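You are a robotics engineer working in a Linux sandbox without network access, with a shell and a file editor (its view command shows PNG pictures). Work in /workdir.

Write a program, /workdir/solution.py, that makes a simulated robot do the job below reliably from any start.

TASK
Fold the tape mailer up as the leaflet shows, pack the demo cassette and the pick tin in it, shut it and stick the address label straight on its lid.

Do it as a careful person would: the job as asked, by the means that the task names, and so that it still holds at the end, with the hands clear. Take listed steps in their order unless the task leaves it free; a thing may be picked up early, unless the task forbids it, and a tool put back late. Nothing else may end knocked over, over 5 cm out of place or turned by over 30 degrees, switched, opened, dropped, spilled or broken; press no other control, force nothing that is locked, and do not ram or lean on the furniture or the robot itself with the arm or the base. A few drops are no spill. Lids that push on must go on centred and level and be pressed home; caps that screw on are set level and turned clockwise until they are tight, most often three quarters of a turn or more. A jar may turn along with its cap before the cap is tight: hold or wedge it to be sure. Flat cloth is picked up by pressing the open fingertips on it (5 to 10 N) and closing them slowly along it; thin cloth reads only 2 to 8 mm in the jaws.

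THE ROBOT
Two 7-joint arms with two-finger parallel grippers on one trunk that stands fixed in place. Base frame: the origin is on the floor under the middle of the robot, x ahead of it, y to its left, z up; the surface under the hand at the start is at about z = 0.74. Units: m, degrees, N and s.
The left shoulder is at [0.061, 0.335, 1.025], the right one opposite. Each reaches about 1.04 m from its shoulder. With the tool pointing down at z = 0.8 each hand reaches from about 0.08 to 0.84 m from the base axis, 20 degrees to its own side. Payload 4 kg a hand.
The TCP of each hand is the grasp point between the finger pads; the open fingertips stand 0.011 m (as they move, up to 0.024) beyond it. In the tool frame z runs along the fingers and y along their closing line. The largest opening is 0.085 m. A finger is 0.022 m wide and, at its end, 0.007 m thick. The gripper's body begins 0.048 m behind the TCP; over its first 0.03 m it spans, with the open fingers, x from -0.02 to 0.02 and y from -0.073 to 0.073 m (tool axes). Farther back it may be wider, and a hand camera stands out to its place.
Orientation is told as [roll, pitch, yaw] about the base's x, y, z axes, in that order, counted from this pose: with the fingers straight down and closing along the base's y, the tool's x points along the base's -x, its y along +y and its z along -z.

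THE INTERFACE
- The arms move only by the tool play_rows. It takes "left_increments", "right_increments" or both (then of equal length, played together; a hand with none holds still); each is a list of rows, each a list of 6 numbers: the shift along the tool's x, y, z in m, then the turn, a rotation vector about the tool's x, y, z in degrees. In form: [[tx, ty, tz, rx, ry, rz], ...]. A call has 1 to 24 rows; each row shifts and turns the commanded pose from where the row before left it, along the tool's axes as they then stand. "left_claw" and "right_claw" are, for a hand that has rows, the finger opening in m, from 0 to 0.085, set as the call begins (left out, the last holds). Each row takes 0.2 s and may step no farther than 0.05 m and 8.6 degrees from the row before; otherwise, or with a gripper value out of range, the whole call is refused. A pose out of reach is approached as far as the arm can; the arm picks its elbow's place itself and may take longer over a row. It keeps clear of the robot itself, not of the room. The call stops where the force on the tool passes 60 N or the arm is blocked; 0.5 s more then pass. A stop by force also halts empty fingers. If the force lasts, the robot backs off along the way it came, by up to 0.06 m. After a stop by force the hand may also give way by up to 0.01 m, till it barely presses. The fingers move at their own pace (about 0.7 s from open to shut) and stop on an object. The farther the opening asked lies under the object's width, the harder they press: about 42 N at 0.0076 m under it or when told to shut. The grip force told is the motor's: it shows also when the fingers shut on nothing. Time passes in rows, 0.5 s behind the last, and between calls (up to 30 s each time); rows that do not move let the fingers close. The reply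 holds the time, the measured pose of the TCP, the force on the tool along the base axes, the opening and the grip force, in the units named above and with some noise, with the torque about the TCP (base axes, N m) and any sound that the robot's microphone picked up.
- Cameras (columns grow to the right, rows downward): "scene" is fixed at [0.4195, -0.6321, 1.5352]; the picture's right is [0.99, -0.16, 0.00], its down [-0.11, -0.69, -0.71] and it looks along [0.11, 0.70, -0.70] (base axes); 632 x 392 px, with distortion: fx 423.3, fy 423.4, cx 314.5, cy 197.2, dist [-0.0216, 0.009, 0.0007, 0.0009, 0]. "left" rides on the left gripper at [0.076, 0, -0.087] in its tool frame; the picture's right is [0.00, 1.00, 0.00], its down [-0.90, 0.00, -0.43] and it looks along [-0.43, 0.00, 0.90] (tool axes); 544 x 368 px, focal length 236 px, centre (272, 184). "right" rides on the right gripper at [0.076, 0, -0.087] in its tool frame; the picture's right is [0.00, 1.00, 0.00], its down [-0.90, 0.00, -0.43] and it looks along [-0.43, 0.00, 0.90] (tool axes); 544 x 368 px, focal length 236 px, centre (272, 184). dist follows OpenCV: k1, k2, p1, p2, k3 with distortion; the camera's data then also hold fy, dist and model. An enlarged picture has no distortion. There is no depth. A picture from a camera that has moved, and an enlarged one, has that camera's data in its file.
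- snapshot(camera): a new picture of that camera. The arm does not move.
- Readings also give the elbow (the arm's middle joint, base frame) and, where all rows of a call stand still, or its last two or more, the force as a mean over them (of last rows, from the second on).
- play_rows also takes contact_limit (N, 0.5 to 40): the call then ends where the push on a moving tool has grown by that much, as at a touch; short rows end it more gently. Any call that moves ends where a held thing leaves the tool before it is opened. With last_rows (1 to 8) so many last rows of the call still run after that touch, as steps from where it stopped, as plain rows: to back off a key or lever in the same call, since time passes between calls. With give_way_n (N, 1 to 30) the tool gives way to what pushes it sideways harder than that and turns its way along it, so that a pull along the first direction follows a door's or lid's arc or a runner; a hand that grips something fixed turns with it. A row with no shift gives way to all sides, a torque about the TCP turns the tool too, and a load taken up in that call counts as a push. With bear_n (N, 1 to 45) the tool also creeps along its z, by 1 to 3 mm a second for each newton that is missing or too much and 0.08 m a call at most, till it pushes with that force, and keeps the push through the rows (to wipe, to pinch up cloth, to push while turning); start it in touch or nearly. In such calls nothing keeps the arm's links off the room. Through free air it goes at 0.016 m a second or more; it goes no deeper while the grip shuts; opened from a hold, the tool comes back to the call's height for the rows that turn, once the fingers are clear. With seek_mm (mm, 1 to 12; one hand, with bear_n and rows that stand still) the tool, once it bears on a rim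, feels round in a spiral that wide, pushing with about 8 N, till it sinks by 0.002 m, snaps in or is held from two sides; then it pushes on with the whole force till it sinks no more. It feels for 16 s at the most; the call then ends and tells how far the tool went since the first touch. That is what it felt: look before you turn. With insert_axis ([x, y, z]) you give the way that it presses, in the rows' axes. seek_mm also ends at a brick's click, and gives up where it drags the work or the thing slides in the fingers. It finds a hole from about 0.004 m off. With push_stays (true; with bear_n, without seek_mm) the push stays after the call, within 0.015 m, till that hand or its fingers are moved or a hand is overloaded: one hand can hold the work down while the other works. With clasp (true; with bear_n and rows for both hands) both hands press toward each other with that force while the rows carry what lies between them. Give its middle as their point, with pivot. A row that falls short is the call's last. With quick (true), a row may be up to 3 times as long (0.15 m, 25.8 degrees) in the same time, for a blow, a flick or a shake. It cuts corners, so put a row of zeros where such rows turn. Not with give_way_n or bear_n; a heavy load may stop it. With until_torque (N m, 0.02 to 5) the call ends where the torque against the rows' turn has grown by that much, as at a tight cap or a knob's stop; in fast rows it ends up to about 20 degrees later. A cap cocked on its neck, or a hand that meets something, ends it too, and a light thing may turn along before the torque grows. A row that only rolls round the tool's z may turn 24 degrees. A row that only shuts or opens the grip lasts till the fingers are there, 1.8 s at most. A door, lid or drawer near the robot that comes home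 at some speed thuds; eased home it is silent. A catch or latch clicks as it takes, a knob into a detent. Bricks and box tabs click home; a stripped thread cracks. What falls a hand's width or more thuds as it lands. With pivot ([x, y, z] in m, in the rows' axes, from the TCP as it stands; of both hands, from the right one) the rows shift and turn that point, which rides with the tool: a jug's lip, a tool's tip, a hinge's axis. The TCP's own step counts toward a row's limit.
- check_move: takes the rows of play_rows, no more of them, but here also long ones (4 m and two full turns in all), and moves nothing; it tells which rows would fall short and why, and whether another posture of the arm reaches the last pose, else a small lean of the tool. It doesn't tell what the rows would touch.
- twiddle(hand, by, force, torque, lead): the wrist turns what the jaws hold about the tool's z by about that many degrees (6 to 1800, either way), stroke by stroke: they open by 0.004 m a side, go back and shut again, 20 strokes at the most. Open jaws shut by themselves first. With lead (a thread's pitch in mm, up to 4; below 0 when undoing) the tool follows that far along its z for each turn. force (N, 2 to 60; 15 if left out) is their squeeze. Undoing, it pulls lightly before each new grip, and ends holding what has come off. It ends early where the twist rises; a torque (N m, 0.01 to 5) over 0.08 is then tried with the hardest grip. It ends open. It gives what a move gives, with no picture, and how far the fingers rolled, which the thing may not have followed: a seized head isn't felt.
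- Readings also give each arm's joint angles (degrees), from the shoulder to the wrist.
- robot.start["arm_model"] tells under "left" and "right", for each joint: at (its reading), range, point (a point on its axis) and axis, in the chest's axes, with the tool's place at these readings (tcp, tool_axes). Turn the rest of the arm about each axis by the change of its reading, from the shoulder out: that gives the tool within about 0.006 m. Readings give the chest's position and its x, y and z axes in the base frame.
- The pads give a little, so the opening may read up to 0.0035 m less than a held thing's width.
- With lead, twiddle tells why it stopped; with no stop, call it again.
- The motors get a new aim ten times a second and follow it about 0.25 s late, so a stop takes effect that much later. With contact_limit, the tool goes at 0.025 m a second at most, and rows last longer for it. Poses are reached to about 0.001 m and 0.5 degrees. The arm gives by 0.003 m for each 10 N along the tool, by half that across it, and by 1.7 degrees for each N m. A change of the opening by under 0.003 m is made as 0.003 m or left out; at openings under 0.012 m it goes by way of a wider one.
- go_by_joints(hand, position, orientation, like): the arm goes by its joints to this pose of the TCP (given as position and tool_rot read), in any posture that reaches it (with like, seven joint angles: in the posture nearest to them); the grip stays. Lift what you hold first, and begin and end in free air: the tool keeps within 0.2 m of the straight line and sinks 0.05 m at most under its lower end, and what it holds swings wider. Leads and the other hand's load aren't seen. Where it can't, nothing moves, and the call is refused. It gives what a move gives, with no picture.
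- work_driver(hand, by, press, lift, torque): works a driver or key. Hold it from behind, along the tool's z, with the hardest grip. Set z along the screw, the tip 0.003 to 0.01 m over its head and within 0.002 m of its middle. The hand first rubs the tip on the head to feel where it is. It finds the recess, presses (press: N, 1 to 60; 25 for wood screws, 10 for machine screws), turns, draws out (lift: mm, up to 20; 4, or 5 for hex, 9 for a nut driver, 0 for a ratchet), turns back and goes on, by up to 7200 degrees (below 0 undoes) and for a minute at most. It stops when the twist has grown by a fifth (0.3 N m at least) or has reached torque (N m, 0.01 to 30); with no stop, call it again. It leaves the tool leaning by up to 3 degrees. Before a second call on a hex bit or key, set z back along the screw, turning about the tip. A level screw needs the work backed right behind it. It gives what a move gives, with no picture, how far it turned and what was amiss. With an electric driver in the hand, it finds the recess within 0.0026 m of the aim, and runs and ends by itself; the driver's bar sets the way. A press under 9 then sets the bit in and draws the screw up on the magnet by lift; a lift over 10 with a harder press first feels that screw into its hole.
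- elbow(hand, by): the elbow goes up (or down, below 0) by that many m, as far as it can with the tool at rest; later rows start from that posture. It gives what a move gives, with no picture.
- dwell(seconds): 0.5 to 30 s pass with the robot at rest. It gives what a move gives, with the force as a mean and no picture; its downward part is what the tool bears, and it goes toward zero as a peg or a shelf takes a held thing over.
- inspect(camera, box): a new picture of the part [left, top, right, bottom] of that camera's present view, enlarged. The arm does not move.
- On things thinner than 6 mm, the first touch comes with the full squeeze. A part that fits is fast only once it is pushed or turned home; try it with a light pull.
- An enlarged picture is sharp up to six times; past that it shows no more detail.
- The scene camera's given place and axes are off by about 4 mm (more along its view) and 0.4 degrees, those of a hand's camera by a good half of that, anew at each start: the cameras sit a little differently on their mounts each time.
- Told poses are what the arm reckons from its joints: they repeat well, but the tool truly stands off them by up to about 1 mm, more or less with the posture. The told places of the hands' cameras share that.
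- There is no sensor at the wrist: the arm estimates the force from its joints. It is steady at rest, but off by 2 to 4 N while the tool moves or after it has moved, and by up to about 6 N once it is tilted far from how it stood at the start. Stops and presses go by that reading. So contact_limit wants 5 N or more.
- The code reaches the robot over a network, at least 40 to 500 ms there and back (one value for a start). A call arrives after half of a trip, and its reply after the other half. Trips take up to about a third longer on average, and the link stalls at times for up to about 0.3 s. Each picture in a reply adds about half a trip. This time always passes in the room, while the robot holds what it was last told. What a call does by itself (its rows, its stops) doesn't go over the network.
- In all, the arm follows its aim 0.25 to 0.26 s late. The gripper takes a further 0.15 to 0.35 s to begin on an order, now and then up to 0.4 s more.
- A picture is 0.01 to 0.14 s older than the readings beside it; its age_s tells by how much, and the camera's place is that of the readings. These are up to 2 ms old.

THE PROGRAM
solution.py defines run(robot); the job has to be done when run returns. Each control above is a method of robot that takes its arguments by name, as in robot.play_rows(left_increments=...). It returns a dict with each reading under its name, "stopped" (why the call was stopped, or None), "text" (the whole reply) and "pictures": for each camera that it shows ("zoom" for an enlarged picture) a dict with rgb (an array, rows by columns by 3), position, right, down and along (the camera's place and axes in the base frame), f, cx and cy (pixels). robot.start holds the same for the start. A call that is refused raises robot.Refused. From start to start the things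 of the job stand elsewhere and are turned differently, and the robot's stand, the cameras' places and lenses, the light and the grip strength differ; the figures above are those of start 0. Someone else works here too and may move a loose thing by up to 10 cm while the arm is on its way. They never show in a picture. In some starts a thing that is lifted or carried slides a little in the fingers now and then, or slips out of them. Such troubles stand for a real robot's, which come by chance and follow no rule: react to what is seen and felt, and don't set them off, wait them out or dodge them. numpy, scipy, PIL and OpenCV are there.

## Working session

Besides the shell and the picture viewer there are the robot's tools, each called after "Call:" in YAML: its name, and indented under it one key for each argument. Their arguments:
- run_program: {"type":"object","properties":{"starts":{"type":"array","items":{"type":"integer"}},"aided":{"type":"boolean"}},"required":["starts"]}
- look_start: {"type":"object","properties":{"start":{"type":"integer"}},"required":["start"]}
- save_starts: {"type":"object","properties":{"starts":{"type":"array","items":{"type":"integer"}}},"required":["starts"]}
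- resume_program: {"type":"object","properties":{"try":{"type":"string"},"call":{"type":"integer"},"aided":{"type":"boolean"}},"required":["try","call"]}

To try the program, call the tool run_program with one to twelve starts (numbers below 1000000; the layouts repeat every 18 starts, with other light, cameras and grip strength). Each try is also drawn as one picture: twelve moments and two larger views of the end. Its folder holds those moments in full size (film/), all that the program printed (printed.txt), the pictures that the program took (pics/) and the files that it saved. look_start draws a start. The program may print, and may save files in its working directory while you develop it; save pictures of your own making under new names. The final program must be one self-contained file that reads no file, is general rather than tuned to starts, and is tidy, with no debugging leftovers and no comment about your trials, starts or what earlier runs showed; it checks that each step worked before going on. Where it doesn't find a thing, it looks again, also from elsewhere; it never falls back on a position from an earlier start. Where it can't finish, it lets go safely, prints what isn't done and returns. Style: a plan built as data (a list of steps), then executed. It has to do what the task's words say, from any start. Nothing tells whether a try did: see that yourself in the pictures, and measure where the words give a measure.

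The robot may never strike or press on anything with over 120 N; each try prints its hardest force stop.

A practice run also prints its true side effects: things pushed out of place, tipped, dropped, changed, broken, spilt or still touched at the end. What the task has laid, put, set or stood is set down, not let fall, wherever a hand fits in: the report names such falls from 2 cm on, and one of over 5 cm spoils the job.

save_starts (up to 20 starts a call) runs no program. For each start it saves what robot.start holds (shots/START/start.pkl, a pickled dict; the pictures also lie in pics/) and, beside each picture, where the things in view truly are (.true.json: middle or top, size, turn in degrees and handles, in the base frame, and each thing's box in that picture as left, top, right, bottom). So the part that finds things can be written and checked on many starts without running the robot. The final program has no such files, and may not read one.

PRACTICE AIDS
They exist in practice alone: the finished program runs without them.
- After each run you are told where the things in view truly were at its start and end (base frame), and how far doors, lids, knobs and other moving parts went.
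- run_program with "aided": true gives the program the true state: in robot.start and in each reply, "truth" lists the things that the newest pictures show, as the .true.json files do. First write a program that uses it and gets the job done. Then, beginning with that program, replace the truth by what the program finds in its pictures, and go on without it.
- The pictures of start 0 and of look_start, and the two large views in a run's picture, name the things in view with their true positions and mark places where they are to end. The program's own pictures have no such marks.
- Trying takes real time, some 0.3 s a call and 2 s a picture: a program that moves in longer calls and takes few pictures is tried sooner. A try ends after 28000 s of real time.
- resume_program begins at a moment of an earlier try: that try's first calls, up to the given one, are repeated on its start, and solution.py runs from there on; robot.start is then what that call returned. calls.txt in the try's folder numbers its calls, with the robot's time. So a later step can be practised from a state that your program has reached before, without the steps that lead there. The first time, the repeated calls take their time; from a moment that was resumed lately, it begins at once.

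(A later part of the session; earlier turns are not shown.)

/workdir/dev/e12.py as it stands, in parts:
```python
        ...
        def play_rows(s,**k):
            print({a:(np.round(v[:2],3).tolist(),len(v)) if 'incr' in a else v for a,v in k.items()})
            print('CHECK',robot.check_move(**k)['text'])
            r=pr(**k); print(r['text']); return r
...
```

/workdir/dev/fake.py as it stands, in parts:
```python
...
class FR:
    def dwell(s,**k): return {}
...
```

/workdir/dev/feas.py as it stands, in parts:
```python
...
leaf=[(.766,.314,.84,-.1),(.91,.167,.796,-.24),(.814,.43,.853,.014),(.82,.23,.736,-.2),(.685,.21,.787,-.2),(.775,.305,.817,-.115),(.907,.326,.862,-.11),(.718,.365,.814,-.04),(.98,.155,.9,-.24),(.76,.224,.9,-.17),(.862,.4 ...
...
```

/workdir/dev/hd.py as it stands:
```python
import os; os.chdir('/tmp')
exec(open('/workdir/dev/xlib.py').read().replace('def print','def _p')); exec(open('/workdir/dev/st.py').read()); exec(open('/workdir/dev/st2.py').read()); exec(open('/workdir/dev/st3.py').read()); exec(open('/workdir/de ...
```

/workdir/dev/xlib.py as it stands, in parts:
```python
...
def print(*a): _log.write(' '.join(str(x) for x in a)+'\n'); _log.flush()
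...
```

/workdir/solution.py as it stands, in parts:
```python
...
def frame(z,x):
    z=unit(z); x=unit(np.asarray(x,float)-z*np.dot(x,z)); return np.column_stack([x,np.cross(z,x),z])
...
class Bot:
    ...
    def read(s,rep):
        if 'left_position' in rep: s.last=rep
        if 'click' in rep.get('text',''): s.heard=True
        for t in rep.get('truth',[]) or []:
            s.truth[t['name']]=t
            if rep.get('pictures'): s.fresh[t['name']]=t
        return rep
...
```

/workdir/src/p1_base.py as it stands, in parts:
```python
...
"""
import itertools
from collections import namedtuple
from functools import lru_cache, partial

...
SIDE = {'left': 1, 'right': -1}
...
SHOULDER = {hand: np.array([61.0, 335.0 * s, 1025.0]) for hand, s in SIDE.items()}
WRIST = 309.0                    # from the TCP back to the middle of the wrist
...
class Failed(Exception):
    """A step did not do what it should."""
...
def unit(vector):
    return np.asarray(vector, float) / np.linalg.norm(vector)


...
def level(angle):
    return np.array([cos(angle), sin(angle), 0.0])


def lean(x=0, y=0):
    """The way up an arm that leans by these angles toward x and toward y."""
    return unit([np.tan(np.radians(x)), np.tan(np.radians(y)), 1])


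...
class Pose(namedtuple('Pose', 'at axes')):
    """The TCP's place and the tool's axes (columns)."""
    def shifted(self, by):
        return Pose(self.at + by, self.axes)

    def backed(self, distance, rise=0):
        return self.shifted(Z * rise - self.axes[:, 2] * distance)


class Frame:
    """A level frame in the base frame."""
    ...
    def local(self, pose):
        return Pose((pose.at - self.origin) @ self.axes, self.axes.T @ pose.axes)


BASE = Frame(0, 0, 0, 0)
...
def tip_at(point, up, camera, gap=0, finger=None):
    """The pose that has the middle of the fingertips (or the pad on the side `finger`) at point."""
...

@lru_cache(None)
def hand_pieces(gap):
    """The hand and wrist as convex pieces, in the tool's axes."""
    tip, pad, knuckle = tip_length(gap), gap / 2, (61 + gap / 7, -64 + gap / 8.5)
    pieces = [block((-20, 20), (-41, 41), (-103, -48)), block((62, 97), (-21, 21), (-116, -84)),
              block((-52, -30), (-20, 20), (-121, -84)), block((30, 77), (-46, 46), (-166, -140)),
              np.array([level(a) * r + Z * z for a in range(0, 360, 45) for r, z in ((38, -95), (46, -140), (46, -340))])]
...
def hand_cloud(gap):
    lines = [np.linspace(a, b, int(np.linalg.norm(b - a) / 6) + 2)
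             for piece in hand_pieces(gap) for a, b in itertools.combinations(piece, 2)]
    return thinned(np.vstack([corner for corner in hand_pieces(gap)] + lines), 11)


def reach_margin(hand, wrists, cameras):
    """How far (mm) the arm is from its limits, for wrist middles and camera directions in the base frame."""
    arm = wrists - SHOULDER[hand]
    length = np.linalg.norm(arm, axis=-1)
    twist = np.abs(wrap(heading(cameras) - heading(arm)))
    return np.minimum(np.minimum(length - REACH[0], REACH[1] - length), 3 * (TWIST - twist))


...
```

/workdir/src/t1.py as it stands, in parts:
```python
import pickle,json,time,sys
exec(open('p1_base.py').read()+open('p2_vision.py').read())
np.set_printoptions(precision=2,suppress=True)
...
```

```bash
cd /workdir/dev; cat feas.py | head -60; cat fake.py; cat col.py
```

```text
import json,numpy as np,cv2,sys
from scipy import ndimage as ni
half=[(0,-104.5),(80,-104.5),(100,-101),(125,-86),(125,-50.5),(139,-50.5),(139,-46.5),(198,-43.5),(201,0),(198,43.5),(139,46.5),(139,50.5),(125,50.5),(125,86),(100,101),(100,123),(118,147),(118,176),(72.5,199),(67.5,228),(62,242),(48,247.6),(0,247.6)]
OUT=np.array(half+[(-x,y) for x,y in half[::-1]])/1000
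pts=np.vstack([np.linspace(a,b,max(2,int(np.linalg.norm(b-a)/.01)+1)) for a,b in zip(OUT[:-1],OUT[1:])])
leaf=[(.766,.314,.84,-.1),(.91,.167,.796,-.24),(.814,.43,.853,.014),(.82,.23,.736,-.2),(.685,.21,.787,-.2),(.775,.305,.817,-.115),(.907,.326,.862,-.11),(.718,.365,.814,-.04),(.98,.155,.9,-.24),(.76,.224,.9,-.17),(.862,.43,1,.03),(.877,.25,.85,-.19),(.784,.155,.71,-.27),(.94,.31,.916,-.12),(.754,.19,.84,-.226),(.865,.185,.838,-.235),(.82,.34,.838,-.085),(.87,.28,.937,-.136)]
edge=[.29,.35,.29,.295,.26,.305,.4,.3,.45,.305,.45,.4,.245,.4,.335,.35,.3,.405]
def R2(a): a=np.radians(a); return np.array([[np.cos(a),-np.sin(a)],[np.sin(a),np.cos(a)]])
feed={0:(.55,-.27,-115),2:(.56,-.23,-88),5:(.59,-.24,-123),10:(.68,-.17,-75),15:(.54,-.36,-88),16:(.55,-.26,-120),17:(.61,-.3,-115)}
def layout(i):
    th={}
    for c in ['scene','left','right']:
        for t in json.load(open(f'../shots/{i}/pics/000_{c}.true.json'))['things']: th[t['name']]=t
    if 'label feeder' in th: f=(*th['label feeder']['centre'][:2],th['label feeder']['yaw'])
    elif 'address label' in th: l=th['address label']; f=(*(l['centre'][:2]+R2(l['yaw'])@[0,.055]),l['yaw'])
    else: f=feed[i]
    if 'order board' in th: b=(*th['order board']['centre'][:2],th['order board']['yaw'])
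    else: b=(.756,.313,46)
    return (*th['tape mailer']['centre'][:2],th['tape mailer']['yaw']),b,f
if __name__=='__main__':
  for i in range(18):
    m,b,f=layout(i); s=.002
    M=np.zeros((700,700),'u1'); px=lambda p:np.round((np.array(p)-[-.1,-.7])/s).astype('i4')[...,::-1]
    for o,(w,h) in((b,(.07,.075)),(f,(.06,.059))):
        cv2.fillPoly(M,[px(np.array([(w,h),(-w,h),(-w,-h),(w,-h)])@R2(o[2]).T+o[:2])],1)
    l=leaf[i]; cv2.fillPoly(M,[px([l[:2],l[2:],(1.2,l[3]),(1.2,l[1])])],1)
    D=ni.distance_transform_edt(1-M)*s
    xs=np.arange(.36,.72,.005); ys=np.arange(-.25,.33,.005); As=np.arange(0,360,3)
    C=np.zeros((len(As),len(xs),len(ys))); O=C.copy()
    for k,a in enumerate(As):
        q=pts@R2(a).T
        I=np.round((xs[:,None]+q[:,0]+.1)/s).astype(int); J=np.round((ys[:,None]+q[:,1]+.7)/s).astype(int)
        C[k]=D[I[:,None,:],J[None,:,:]].min(2); O[k]=(edge[i]-(xs+q[:,0].min()))[:,None]
    st=(int(round(m[2]%360/3))%120,int(round((m[0]-.36)/.005)),int(round((m[1]+.25)/.005)))
    res=[]
    for tgt in(90,270):
      for ov in(.03,.08,.15):
        best=0
        for mg in(.004,.008,.012,.016,.02,.03):
            ok=(C>=mg)&((O<=ov)|(np.abs(As-tgt)<=12)[:,None,None])&(xs>edge[i]+.05)[None,:,None]
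            ok[st[0],st[1]-3:st[1]+4,st[2]-3:st[2]+4]=True
            L,_=ni.label(np.concatenate([ok,ok,ok])); lab=L[st[0]+120,st[1],st[2]]
            g=(L==lab).reshape(3,120,len(xs),len(ys)).any(0)[tgt//3-4:tgt//3+5][:,(xs>.47)&(xs<.58)]
            if g.any(): best=mg
        res.append(int(best*1000))
    print(i,'start clr %.0f'%(C[st]*1000),res,'final clr',[int(C[t//3-4:t//3+5][:,(xs>max(.47,edge[i]+.06))&(xs<.58)].max()*1000) for t in(90,270)])
exec(open('/workdir/dev/hd.py').read())
class FR:
    def dwell(s,**k): return {}
class Fake:
    def __init__(s,B,cmd,gap={'left':0,'right':0}):
        s.B=B; s.cmd=dict(cmd); s.gap=dict(gap); s.rec=[]; s.r=FR(); s.keep={}; s.heard=False; s.n=0
        s.last={h+k:v for h in SIDE for k,v in(('_force',np.zeros(3)),('_finger_gap',.003))}; s.last.update(time_s=0,text='')
    def read(s,r): return r
    def pose(s,h): return s.cmd[h]
    def move(s,left=None,right=None,lc=None,rc=None,**k):
        s.n+=1
        if lc is not None: s.gap['left']=lc
        if rc is not None: s.gap['right']=rc
        P={h:(p if isinstance(p,list) else [p]) for h,p in(('left',left),('right',right)) if p is not None}
        for i in range(len(next(iter(P.values())))):
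            c0=dict(s.cmd); k=max(1,max(int(np.linalg.norm(P[h][i][0]-c0[h][0])/.025) for h in P))
            for j in range(1,k+1):
                for h in P:
                    (p0,R0_),(p,R)=c0[h],P[h][i]; s.cmd[h]=(p0+(p-p0)*j/k,R0_@Rot.from_rotvec(Rot.from_matrix(R0_.T@R).as_rotvec()*j/k).as_matrix())
                s.rec.append((s.n,i,dict(s.cmd),dict(s.gap),list(P)))
    def go(s,h,path,claw=None,**k): s.move(**{h:path,h[0]+'c':claw})
    def claw(s,h,g): s.gap[h]=g
    def snap(s,*a): pass
    def zoom(s,*a): pass
    def angles(s,*a): pass
def e(*a): pass
def look(*a,**k): pass
def locate(b): return b.B
def report(b,A,only=None,lim=6,hlim=10):
    for n,i,c,g,mv in b.rec:
        out={}
        for h in mv:
            d={k:v for k,v in clear(b.B,c[h],g[h],A,lim).items() if (only is None or k[2:] in only) and k!='f:table' and k!='f:base'}
            if d: out[h[0]]=d
            r=reach(h,c[h])
            if not .27<r<.725: out[h[0]+'reach']=r
        d=hh(b.B,c['left'],g['left'],c['right'],g['right'])
        if d<hlim: out['hh']=d
        if out: print(n,i,out)
def obst(b,obs,lim=15):
    for n,i,c,g,mv in b.rec:
        for h in mv:
            p,R=c[h]; P=np.vstack(hand(g[h]*1000))/1000@R.T+p
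            for name,(x,y,a,w,d,top) in obs.items():
                q=(P-[x,y,0])@Rz(a); dd=np.linalg.norm(np.maximum(np.c_[np.abs(q[:,:2])-[w,d],q[:,2]-top],0),axis=1).min()*1000
                if dd<lim: print('OBST',n,i,h,name,round(dd))
O9={'feeder':(.513,-.256,-75,.06,.059,.816),'label':(.46,-.27,-75,.04,.028,.817),'board':(.58,.339,9,.07,.075,.77),'cassette':(.575,.369,9,.055,.009,.822)}
import numpy as np
from scipy.spatial import cKDTree
from scipy.spatial.transform import Rotation as Rot
import cv2
def _tipz(g): return float(np.interp(g,[0,20,40,60,75,85],[24,23.5,21.8,18.5,14.5,11]))
def _box(x0,x1,y0,y1,z0,z1,s=4):
    ax=[np.linspace(a,b,max(2,int(abs(b-a)/s)+2)) for a,b in((x0,x1),(y0,y1),(z0,z1))]
    G=np.stack(np.meshgrid(*ax,indexing='ij'),-1); m=np.ones(G.shape[:3],bool); m[1:-1,1:-1,1:-1]=0
    return G[m]
_c={}
def hand(g):
    g=round(g)
    if g in _c: return _c[g]
    t=_tipz(g); F=[];P=[]
    for s in(1,-1):
        F+=[_box(-11,11,s*g/2,s*(g/2+6.5),t-37.5,t,2.5),_box(-11,11,s*g/2,s*(g/2+13),t-40,t-6.5,2.5)]
        yo=61+12*g/85; zo=-64+10*g/85
        for k in np.linspace(0,1,14):
            y=(g/2+13)*(1-k)+yo*k; z=(t-40)*(1-k)+zo*k; w=14 if z>-35 else 19.5
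            P.append(_box(-w,w,s*(y-22),s*y,z-2,z+1))
        P.append(_box(-19.5,19.5,0,s*yo,zo-8,zo))
    P+=[_box(-19.5,19.5,-41,41,-103,-48),_box(62,97,-21,21,-116,-84),_box(30,62,-15,15,-121,-105),_box(-52,-30,-20,20,-121,-84),_box(30,77,-46,46,-166,-140)]
    a=np.linspace(0,6.283,50)
    P+=[np.c_[r*np.cos(a),r*np.sin(a),np.full(50,z)] for z in np.arange(-95,-350,-6) for r in[37.5 if z>-130 else 46]]
    _c[g]=(np.vstack(F),np.vstack(P)); return _c[g]
def _poly(v,s=2.5):
    v=np.array(v,float); lo,hi=v.min(0),v.max(0)
    G=np.stack(np.meshgrid(np.arange(lo[0],hi[0]+.1,s),np.arange(lo[1],hi[1]+.1,s)),-1).reshape(-1,2)
    G=G[[cv2.pointPolygonTest(v.astype('f4'),tuple(map(float,p)),False)>=0 for p in G]]
    E=np.vstack([np.linspace(a,b,int(np.linalg.norm(b-a)/s)+2) for a,b in zip(v,np.roll(v,-1,0))])
    G=np.vstack([G,E]); return np.c_[G,np.full(len(G),1.2)]
def _sym(h): return h+[(-x,y) for x,y in h[::-1]]
PAN={'base':(None,None,None,_poly(_sym([(83.5,-49),(83.5,49)]))),
 'front':('base',(0,-49),(0,-1),_poly(_sym([(80.5,-104.5),(80.5,-49)]))),
 'back':('base',(0,49),(0,1),_poly(_sym([(80.5,49),(80.5,104)]))),
 'lid':('back',(0,104),(0,1),_poly(_sym([(72.5,104),(72.5,199)]))),
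 'tuck':('lid',(0,199),(0,1),_poly(_sym([(67.5,199),(67.5,228),(66,236),(62,242),(56,246),(48,247.6)])))}
for s,n in((1,'+'),(-1,'-')):
    m=lambda v,q=1:_poly([(s*x,q*y) for x,y in v])
    ear=[(80,52),(121,52),(125,56.5),(125,86),(100,101),(80,102)]
    PAN['fear'+n]=('front',(s*80,0),(s,0),m(ear,-1)); PAN['bear'+n]=('back',(s*80,0),(s,0),m(ear))
    PAN['out'+n]=('base',(s*83.5,0),(s,0),m([(83.5,49),(139,50.5),(139,-50.5),(83.5,-49)]))
    PAN['top'+n]=('out'+n,(s*139,0),(s,0),m([(139,46.5),(145.2,46.5),(145.2,-46.5),(139,-46.5)]))
    PAN['in'+n]=('top'+n,(s*145.2,0),(s,0),m([(145.2,46.5),(198,43.5),(198,10),(201,8),(201,-8),(198,-10),(198,-43.5),(145.2,-46.5)]))
    PAN['wing'+n]=('lid',(s*72.5,0),(s,0),m([(72.5,106.5),(80,108),(86,111),(92,115),(100,123),(109,134),(118,147),(118,176),(72.5,192)]))
def place(n,P,A):
    while PAN[n][0]:
        par,h,u,_=PAN[n]; h=np.array([*h,1.2]); ax=np.cross([*u,0],[0,0,1])
        P=Rot.from_rotvec(ax*np.radians(A.get(n,0))).apply(P-h)+h; n=par
    return P
def cloud(A): return {n:place(n,PAN[n][3],A) for n in PAN}
def hpts(B,pose,g):
    p,R=pose; R=B.R.T@R; p=B.R.T@(p-B.o)*1000
    return [q@R.T+p for q in hand(g*1000)]
def clear(B,pose,g,A,lim=12):
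    F,P=hpts(B,pose,g); out={}
    tf,tp=cKDTree(F),cKDTree(P)
    for n,c in cloud(A).items():
        a,b=tf.query(c)[0].min()-1.2,tp.query(c)[0].min()-1.2
        if a<lim: out['f:'+n]=int(round(a))
        if b<lim: out['H:'+n]=int(round(b))
    if P[:,2].min()<lim: out['H:table']=int(P[:,2].min())
    if F[:,2].min()<lim: out['f:table']=int(F[:,2].min())
    return out
def hh(B,p1,g1,p2,g2): return int(cKDTree(np.vstack(hpts(B,p1,g1))).query(np.vstack(hpts(B,p2,g2))[::2])[0].min())
def reach(h,pose): return round(float(np.linalg.norm(pose[0]-pose[1][:,2]*.309-np.array([.061,.335*(1 if h=='left' else -1),1.025]))),3)
def draw(B,items,fn='/tmp/a.png',views=((0,2),(1,2),(0,1)),k=1.0):
    rows=[]
    for hands,A in items:
        row=[]
        for i,j in views:
            im=np.full((300,460,3),255,'u1'); c=np.vstack(list(cloud(A).values()))
            for P,col in [(np.vstack(hpts(B,p,g)),[(200,80,0),(0,150,0)][q]) for q,(p,g) in enumerate(hands)]+[(c,(0,90,200))]:
                u=(230+k*P[:,i]).astype(int); v=((280 if j==2 else 170)-k*P[:,j]).astype(int); m=(u>=0)&(u<460)&(v>=0)&(v<300); im[v[m],u[m]]=col
            row.append(im)
        rows.append(np.hstack(row))
    cv2.imwrite(fn,np.vstack(rows))
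```

View /workdir/start0/pics/000_scene.png

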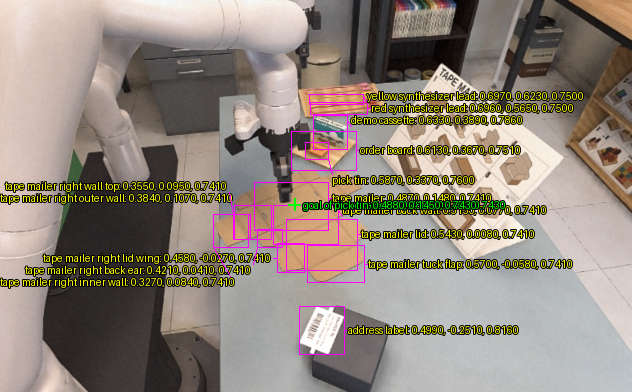

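```bash
cd /workdir; ls runs | head -8; ls runs/001*/ runs/001*/pics | head -40; ls pics | head; cat shots/9/pics/000_scene.true.json | python3 -c "
import json,sys
d=json.load(sys.stdin)
print(d.keys())
for t in d['things']:
    if 'mailer ' not in t['name']: print(t)
"
```

```text
002_start15
003_start6
004_start8
005_start8
006_start8
007_start8
008_start14
009_start14
dict_keys(['time_s', 'things'])
{'name': 'tape mailer', 'centre': [0.494, 0.085, 0.741], 'size': [0.166, 0.098, 0.003], 'yaw': 153.0, 'tilt': 0, 'foot_top_z': [0.74, 0.743], 'box': [236, 215, 277, 283]}
{'name': 'demo cassette', 'centre': [0.575, 0.369, 0.786], 'size': [0.109, 0.017, 0.07], 'yaw': 9.0, 'tilt': 0, 'foot_top_z': [0.751, 0.821], 'box': [120, 254, 153, 294]}
{'name': 'pick tin', 'centre': [0.587, 0.3, 0.76], 'size': [0.058, 0.04, 0.018], 'yaw': 9.0, 'tilt': 0, 'foot_top_z': [0.751, 0.769], 'box': [149, 242, 175, 270]}
{'name': 'address label', 'centre': [0.46, -0.27, 0.816], 'size': [0.08, 0.056, 0.0], 'yaw': -75.0, 'tilt': 0, 'foot_top_z': [0.815, 0.816], 'box': [373, 167, 410, 204]}
{'name': 'order board', 'centre': [0.58, 0.339, 0.751], 'size': [0.14, 0.15, 0.023], 'yaw': 9.0, 'tilt': 0, 'foot_top_z': [0.74, 0.763], 'box': [117, 227, 191, 309]}
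{'name': 'label feeder', 'centre': [0.513, -0.256, 0.777], 'size': [0.12, 0.118, 0.075], 'yaw': -75.0, 'tilt': 0, 'foot_top_z': [0.74, 0.815], 'box': [358, 140, 405, 208]}ls: cannot access 'runs/001*/': No such file or directory
ls: cannot access 'runs/001*/pics': No such file or directory
```

View /workdir/runs/002_start15/leaf.png

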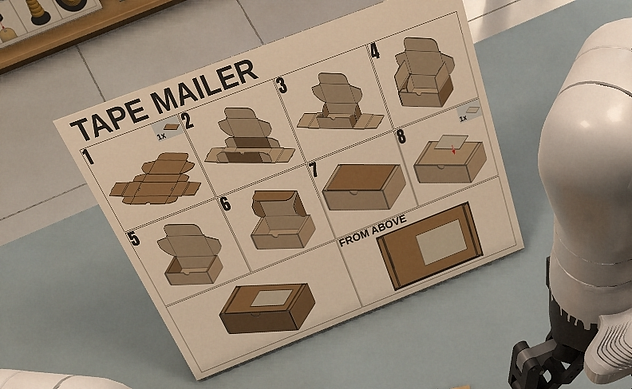

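```bash
cd /workdir; python3 - <<'E'
from PIL import Image
import glob,json,numpy as np,cv2,sys
sys.path.insert(0,'dev')
import os
os.chdir('dev')
from feas import leaf
os.chdir('..')
ims=[]
for i in [0,2,3,4,5,7,9,12,13,15,16,17]:
    best=None
    for cam in ['scene']:
        c=json.load(open(f'shots/{i}/pics/000_{cam}.json'))
        l=leaf[i]; p=np.array([(l[0]+l[2])/2+.04,(l[1]+l[3])/2,.84])-c['position']
        z=p@c['along']; u=c['cx']+c['f']*(p@c['right'])/z; v=c['cy']+c['f']*(p@c['down'])/z
        im=Image.open(f'shots/{i}/pics/000_{cam}.png').crop((u-110,v-80,u+110,v+80)).resize((440,320),Image.LANCZOS)
        ims.append(im)
M=Image.new('RGB',(440*4,320*3))
for k,im in enumerate(ims): M.paste(im,(k%4*440,k//4*320))
M.save('/tmp/a.png')
E
```

```text
(no output)
```

View /tmp/a.png

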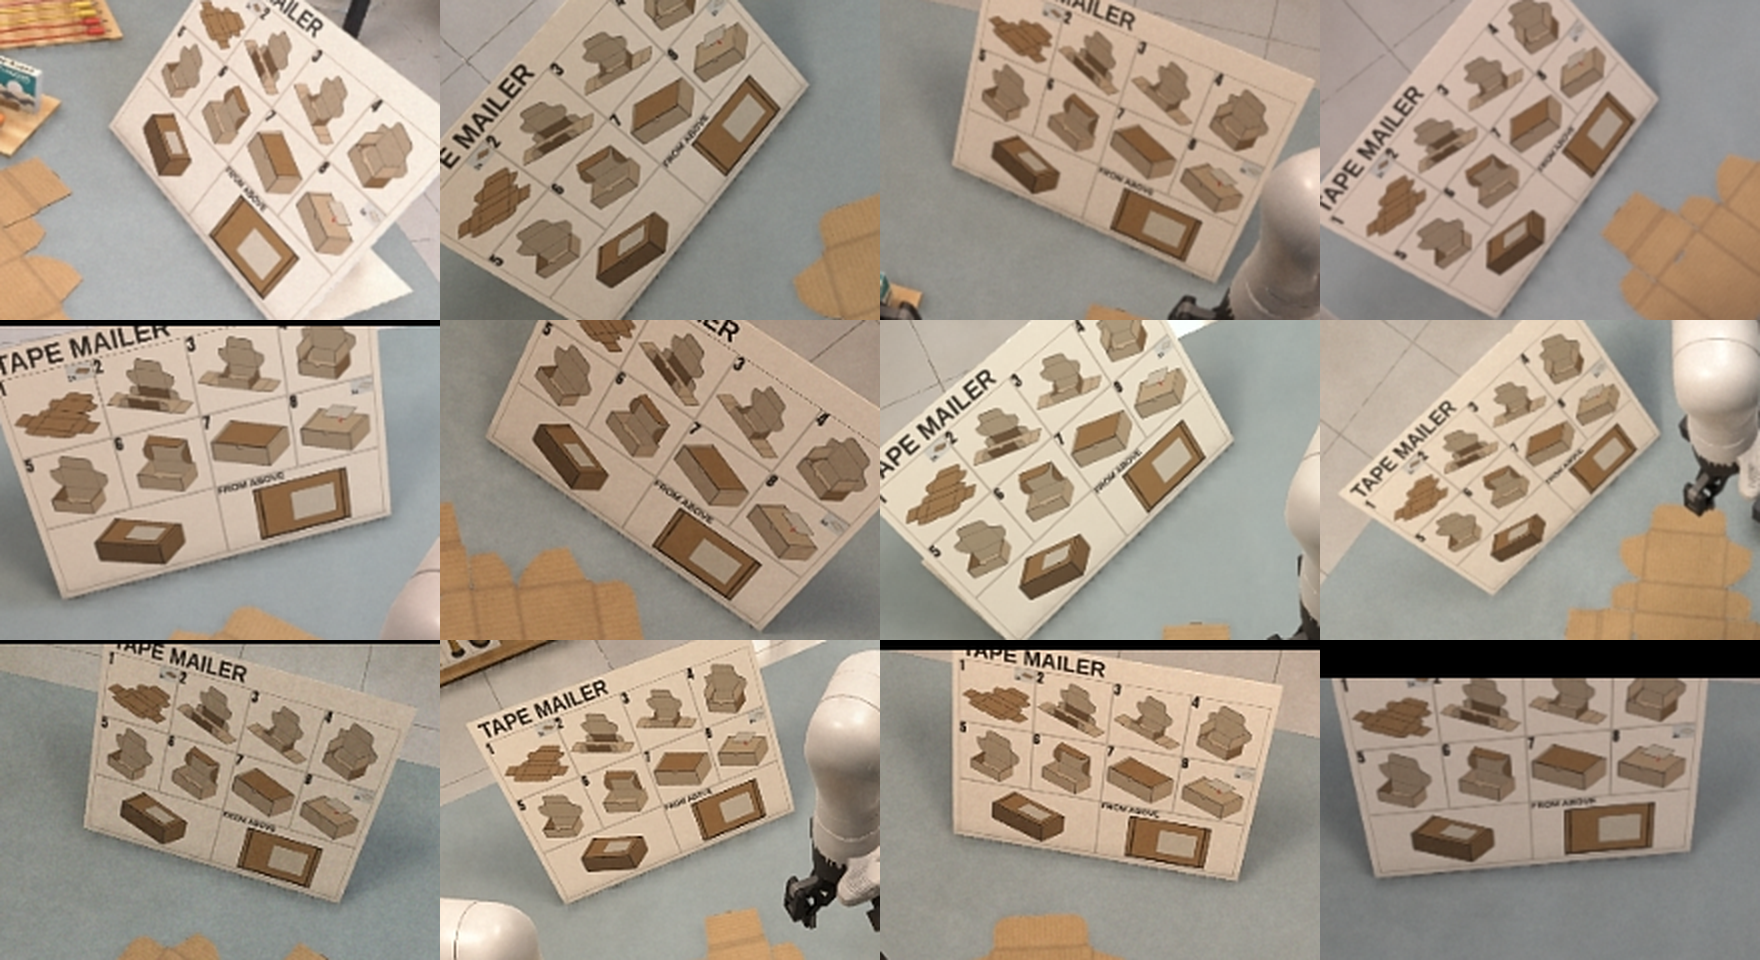

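View /workdir/runs/002_start15/leaf4.png

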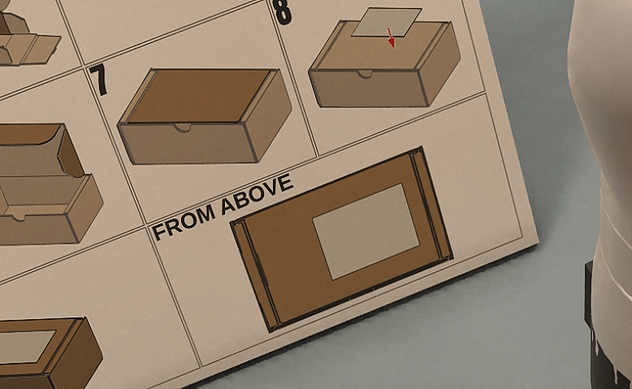

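```bash
cd /workdir; grep -h "TEXT" runs/0[2-6]*/log.txt | sed -E 's/[0-9]+(\.[0-9]+)?/N/g' | sort | uniq -c | sort -rn | head -20; python3 - <<'E'
import pickle,numpy as np
for i in range(18):
    S=pickle.load(open(f'shots/{i}/start.pkl','rb'))
    print(i,S['left_position'],S['right_position'],S['left_joint angles'][6],S['right_joint angles'][6],S['chest position'])
print(S['arm_model']['right']['range']); print([k for k in S])
E
head -5 runs/069_start9/calls.txt; tail -3 runs/069_start9/calls.txt; ls runs/069_start9/pics | head
```

```text
      7 TEXT stopped in row N (left hand): the held thing left the tool; the commanded pose is now the measured one
      4 TEXT stopped in row N (right hand): the held thing left the tool; the commanded pose is now the measured one
      3 TEXT heard: click
      2 TEXT stopped in row N (left hand): the force on the tool passed its limit at N N (the readings are from after the stop); the commanded pose is now the measured one
      2 TEXT right hand out of reach, approached as far as the arm can: row N (row N: joint N at its end (N is at the shoulder); short by N m and N degrees)
      1 TEXT stopped in row N (right hand): the force on the tool passed its limit at N N (the readings are from after the stop); the commanded pose is now the measured one
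      1 TEXT left hand out of reach, approached as far as the arm can: row N (row N: joint N at its end (N is at the shoulder); short by N m and N degrees)
0 [0.5658, 0.4894, 0.9782] [0.4593, -0.0157, 0.9779] -142.6 139.4 [-0.0001, 0.0, 1.0247]
1 [0.4882, 0.2387, 1.0654] [0.4867, -0.2416, 0.984] 161.8 138.8 [-0.0001, -0.0, 1.0249]
2 [0.4471, 0.5047, 1.0487] [0.3771, 0.0059, 1.0425] -142.2 133.5 [0.0, 0.0, 1.025]
3 [0.4268, 0.1721, 1.0607] [0.5111, -0.1847, 1.0302] 148.5 143.5 [-0.0, 0.0002, 1.0247]
4 [0.4965, 0.2202, 1.0627] [0.4769, -0.2608, 1.0721] 150.3 141.7 [-0.0002, 0.0, 1.0247]
5 [0.4622, 0.4237, 1.0536] [0.3762, 0.0122, 1.0864] -150.9 133.6 [-0.0, -0.0, 1.0247]
6 [0.4706, 0.2717, 1.023] [0.5287, -0.125, 1.0041] 144.9 139.9 [-0.0, -0.0001, 1.0247]
7 [0.4917, 0.454, 1.0783] [0.3757, -0.0223, 1.0375] -153.4 134.7 [-0.0001, 0.0, 1.0247]
8 [0.3896, 0.6702, 1.0196] [0.4274, -0.169, 1.0672] -133.3 143.6 [-0.0001, -0.0001, 1.0247]
9 [0.5404, 0.3177, 0.9936] [0.4518, -0.0863, 1.0653] 152.8 141.2 [0.0, -0.0002, 1.0248]
10 [0.4552, 0.4169, 1.0867] [0.3758, -0.0188, 0.9927] -156.3 134.4 [0.0001, -0.0001, 1.0247]
11 [0.4633, 0.2842, 1.0515] [0.4527, -0.081, 1.0753] 147.2 140.1 [-0.0002, -0.0, 1.0249]
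12 [0.4735, 0.2672, 1.0324] [0.5066, -0.1959, 1.025] 149.2 141.9 [0.0002, -0.0002, 1.0248]
13 [0.5254, 0.3419, 1.0137] [0.5038, -0.204, 1.0154] -159.8 142.0 [-0.0001, -0.0002, 1.0247]
14 [0.4677, 0.2765, 1.082] [0.5221, -0.151, 1.0145] 150.3 143.1 [0.0001, 0.0001, 1.0246]
15 [0.4976, 0.2189, 0.987] [0.5248, -0.139, 1.0016] 145.7 140.8 [0.0, -0.0001, 1.0248]
16 [0.4964, 0.3488, 1.026] [0.3768, -0.0141, 1.0823] -160.0 135.5 [-0.0003, -0.0001, 1.0248]
17 [0.5299, 0.3504, 0.9872] [0.439, -0.1357, 1.0804] 150.0 141.1 [-0.0001, -0.0001, 1.0248]
[[-175.0, 175.0], [-126.0, 126.0], [-175.0, 175.0], [2.0, 145.0], [-175.0, 175.0], [-117.0, 117.0], [-175.0, 175.0]]
['stopped', 'text', 'time_s', 'left_position', 'left_tool_rot', 'left_force', 'left_wrist_torque', 'left_finger_gap', 'left_finger_force', 'left_joint angles', 'left_elbow', 'right_position', 'right_tool_rot', 'right_force', 'right_wrist_torque', 'right_finger_gap', 'right_finger_force', 'right_joint angles', 'right_elbow', 'chest position', 'chest axes', 'pictures', 'arm_model']
1 0.1 s snapshot
2 5.7 s play_rows
3 7.3 s play_rows
4 7.5 s snapshot
5 7.8 s snapshot
352 508.2 s inspect
353 508.6 s snapshot
354 509.0 s snapshot
375_zoom.json
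375_zoom.png
376_scene.json
376_scene.png
381_zoom.json
381_zoom.png
382_left.json
382_left.png
383_right.json
383_right.png
```

```bash
cd /workdir/src; cat > p3_arms.py <<'E'
# ----------------------------------------------------------------------------------------- arms

def swing(a, b):
    return Rotation.from_matrix(a.axes.T @ b.axes).as_rotvec()


def between(a, b, count):
    shares = np.arange(1, count + 1)[:, None] / count
    turns = Rotation.from_rotvec(shares * swing(a, b)).as_matrix()
    return [Pose(at, a.axes @ part) for at, part in zip(a.at + shares * (b.at - a.at), turns)]


class Hands:
    """Both hands, moved along poses that are given in `frame`."""

    def __init__(self, frame, aim):
        self.frame, self.aim = frame, dict(aim)
        self.gap = dict.fromkeys(SIDE, 0)
        self.pressing, self.gripping = {}, set()

    def rows(self, paths, step, degrees):
        """The paths cut into rows; the hands reach their poses together, and a shorter path waits at its end."""
        rows = {hand: [self.aim[hand]] for hand in paths}
        for k in range(max(map(len, paths.values()))):
            legs = {hand: (rows[hand][-1], path[min(k, len(path) - 1)]) for hand, path in paths.items()}
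            needed = max(max(np.linalg.norm(b.at - a.at) / step, np.degrees(np.linalg.norm(swing(a, b))) / degrees)
                         for a, b in legs.values())
            for hand, leg in legs.items():
                rows[hand] += between(*leg, max(1, int(np.ceil(needed - 1e-6))))
        return {hand: poses[1:] for hand, poses in rows.items()}

    def move(self, paths, gaps=None, step=30):
        gaps = gaps or {}
        self.gap.update(gaps)
        self.gripping -= set(gaps)
        for hand in paths:
            self.pressing.pop(hand, None)
        self.follow({hand: [self.frame.pose(pose) for pose in path] for hand, path in paths.items()}, gaps, step)

    def go(self, hand, *path, gap=None, step=30):
        self.move({hand: path}, None if gap is None else {hand: gap}, step)

    def here(self, hand):
        return self.frame.local(self.aim[hand])

    def jaws(self, hand, gap):
        self.go(hand, self.here(hand), gap=gap)

    def pinch(self, hand, thinnest, thickest):
        self.jaws(hand, 0)
        self.gripping.add(hand)
        self.expect_width(hand, thinnest, thickest)

    def press(self, hand, pose, depth, creep=0.0, step=8):
        """Aim under a surface and stay there. A pressing tip creeps away from the shoulder, so aim short."""
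        relaxed, target = self.aim[hand], self.frame.pose(pose)
        inward = unit((SHOULDER[hand] - target.at) * (1, 1, 0))
        pressed = target.shifted((inward * creep - Z) * depth)
        self.follow({hand: [pressed]}, {}, step)
        self.pressing[hand] = (relaxed, pressed)

    def relax(self, hand):
        if hand in self.pressing:
            self.follow({hand: [self.pressing.pop(hand)[0]]}, {}, 12)

    def let_go(self, hand, back=60):
        """Take the load off, open if the jaws hold something, and back away along the fingers."""
        self.relax(hand)
        if hand in self.gripping:
            self.jaws(hand, min(85, round(self.width(hand)) + 22))
        self.go(hand, self.here(hand).backed(back), step=40)


class Arms(Hands):
    """The real hands."""

    def __init__(self, robot):
        self.robot, self.reading, self.clicked = robot, robot.start, False
        super().__init__(BASE, {hand: self.measured(hand) for hand in SIDE})

    def measured(self, hand):
        axes = Rotation.from_euler('xyz', self.reading[f'{hand}_tool_rot'], degrees=True).as_matrix() * (-1, 1, -1)
        return Pose(np.array(self.reading[f'{hand}_position']) * 1000, axes)

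    def width(self, hand):
        return self.reading[f'{hand}_finger_gap'] * 1000

    def give(self, hand):
        """How far the hand is held off its aim."""
        return (self.measured(hand).at - self.aim[hand].at) @ self.frame.axes

    def expect_width(self, hand, thinnest, thickest):
        if not thinnest <= self.width(hand) <= thickest:
            raise Failed(f'the {hand} jaws read {self.width(hand):.1f} mm')

    def take_stock(self):
        self.aim = {hand: self.measured(hand) for hand in SIDE}

    def note(self, reply):
        self.reading = reply
        self.clicked |= 'click' in reply['text']
        return reply

    def wait(self, seconds):
        self.note(self.robot.dwell(seconds=seconds))

    def follow(self, paths, gaps, step):
        rows = self.rows(paths, step, 8.4)
        for first in range(0, len(next(iter(rows.values()))), 24):
            order = {f'{hand}_claw': gap / 1000 for hand, gap in gaps.items()}
            for hand, poses in rows.items():
                poses = [self.aim[hand]] + poses[first:first + 24]
                order[f'{hand}_increments'] = [[*((b.at - a.at) @ a.axes / 1000).tolist(), *np.degrees(swing(a, b)).tolist()]
                                               for a, b in zip(poses, poses[1:])]
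                self.aim[hand] = poses[-1]
            reply = self.note(self.robot.play_rows(**order))
            stopped = reply['stopped'] or ('out of reach' if 'out of reach' in reply['text'] else '')
            if not stopped:
                continue
            self.take_stock()
            if 'held thing' not in stopped:
                raise Failed(stopped)
            for hand, (_, pressed) in self.pressing.items():
                self.follow({hand: [pressed]}, {}, 8)
            played = first + int(re.search(r'row (\d+)', stopped)[1])
            return self.follow({hand: poses[played - 1:] for hand, poses in rows.items()}, gaps, min(1.3 * step, 48))


class Rehearsal(Hands):
    """Hands that only note where a motion takes them."""

    clicked = True

    def __init__(self, frame, aim):
        super().__init__(frame, aim)
        self.moments, self.poses = [], {hand: [] for hand in SIDE}

    def width(self, hand):
        return self.gap[hand]

    def give(self, hand):
        return np.zeros(3)

    def expect_width(self, hand, thinnest, thickest):
        self.gap[hand] = round((thinnest + thickest) / 2)

    def wait(self, seconds):
        pass

    def follow(self, paths, gaps, step):
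        rows = self.rows(paths, 35, 20)
        for poses in zip(*rows.values()):
            for hand, pose in zip(rows, poses):
                self.aim[hand] = pose
                self.poses[hand].append((pose, self.gap[hand]))
            self.moments.append([(self.aim[hand], self.gap[hand]) for hand in SIDE])

    def wrists(self, hand):
        """The wrist's places and the camera's directions."""
        poses = [pose for pose, _ in self.poses[hand]] or [self.aim[hand]]
        return np.array([pose.backed(WRIST).at for pose in poses]), np.array([pose.axes[:, 0] for pose in poses])

    def swept(self):
        return np.vstack([hand_cloud(gap) @ pose.axes.T + pose.at for hand in SIDE for pose, gap in self.poses[hand]])

    def apart(self):
        """The least distance between the hands, as far as it is small."""
        least = 60
        for (left, left_gap), (right, right_gap) in self.moments:
            cloud = (hand_cloud(right_gap) @ right.axes.T + right.at - left.at) @ left.axes
            least = min(least, hand_tree(left_gap).query(cloud, distance_upper_bound=least)[0].min())
        return least


E
python3 - <<'E'
s=open('p1_base.py').read()
s=s.replace("import itertools\n","import itertools\nimport re\n")
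s=s.replace('''def reach_margin(''','''@lru_cache(None)
def hand_tree(gap):
    return spatial.cKDTree(hand_cloud(gap))


def reach_margin(''')
open('p1_base.py','w').write(s)
E
cat > e_survey.py <<'E'
import pickle
def run(robot):
    arms=Arms(robot); data=[]
    def shoot(tag):
        for h in SIDE:
            r=robot.snapshot(camera=h); arms.note(r) if 'left_position' in r else None
            data.append((tag,h,r['pictures'][h],{k:tuple(arms.measured(k)) for k in SIDE},r.get('truth')))
    for h in SIDE: data.append(('start',h,robot.start['pictures'][h],{k:tuple(arms.measured(k)) for k in SIDE},robot.start.get('truth')))
    wound={h:-SIDE[h]*np.sign(arms.reading[f'{h}_joint angles'][6]) for h in SIDE}
    for az in (90,0):
        arms.move({h:[tip_at((430,200*SIDE[h],1076),Z,level(wound[h]*az))] for h in SIDE},dict.fromkeys(SIDE,0),45); shoot(az)
    m=[t for d in data for t in d[4] if t['name']=='tape mailer'][0]
    arms.frame=Frame(m['centre'][0]*1000,m['centre'][1]*1000,740,90)
    for back in (10,90):
        arms.move({h:[tip_at((150*s,back,200),lean(28*s),-Y)] for h,s in SIDE.items()},None,45); shoot('look%d'%back)
    pickle.dump(data,open('survey.pkl','wb'))
E
cat p1_base.py p2_vision.py p3_arms.py e_survey.py > ../solution.py; python3 -c "
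exec(open('/workdir/solution.py').read()); print(len(hand_cloud(0)))"
```

```text
1703
```

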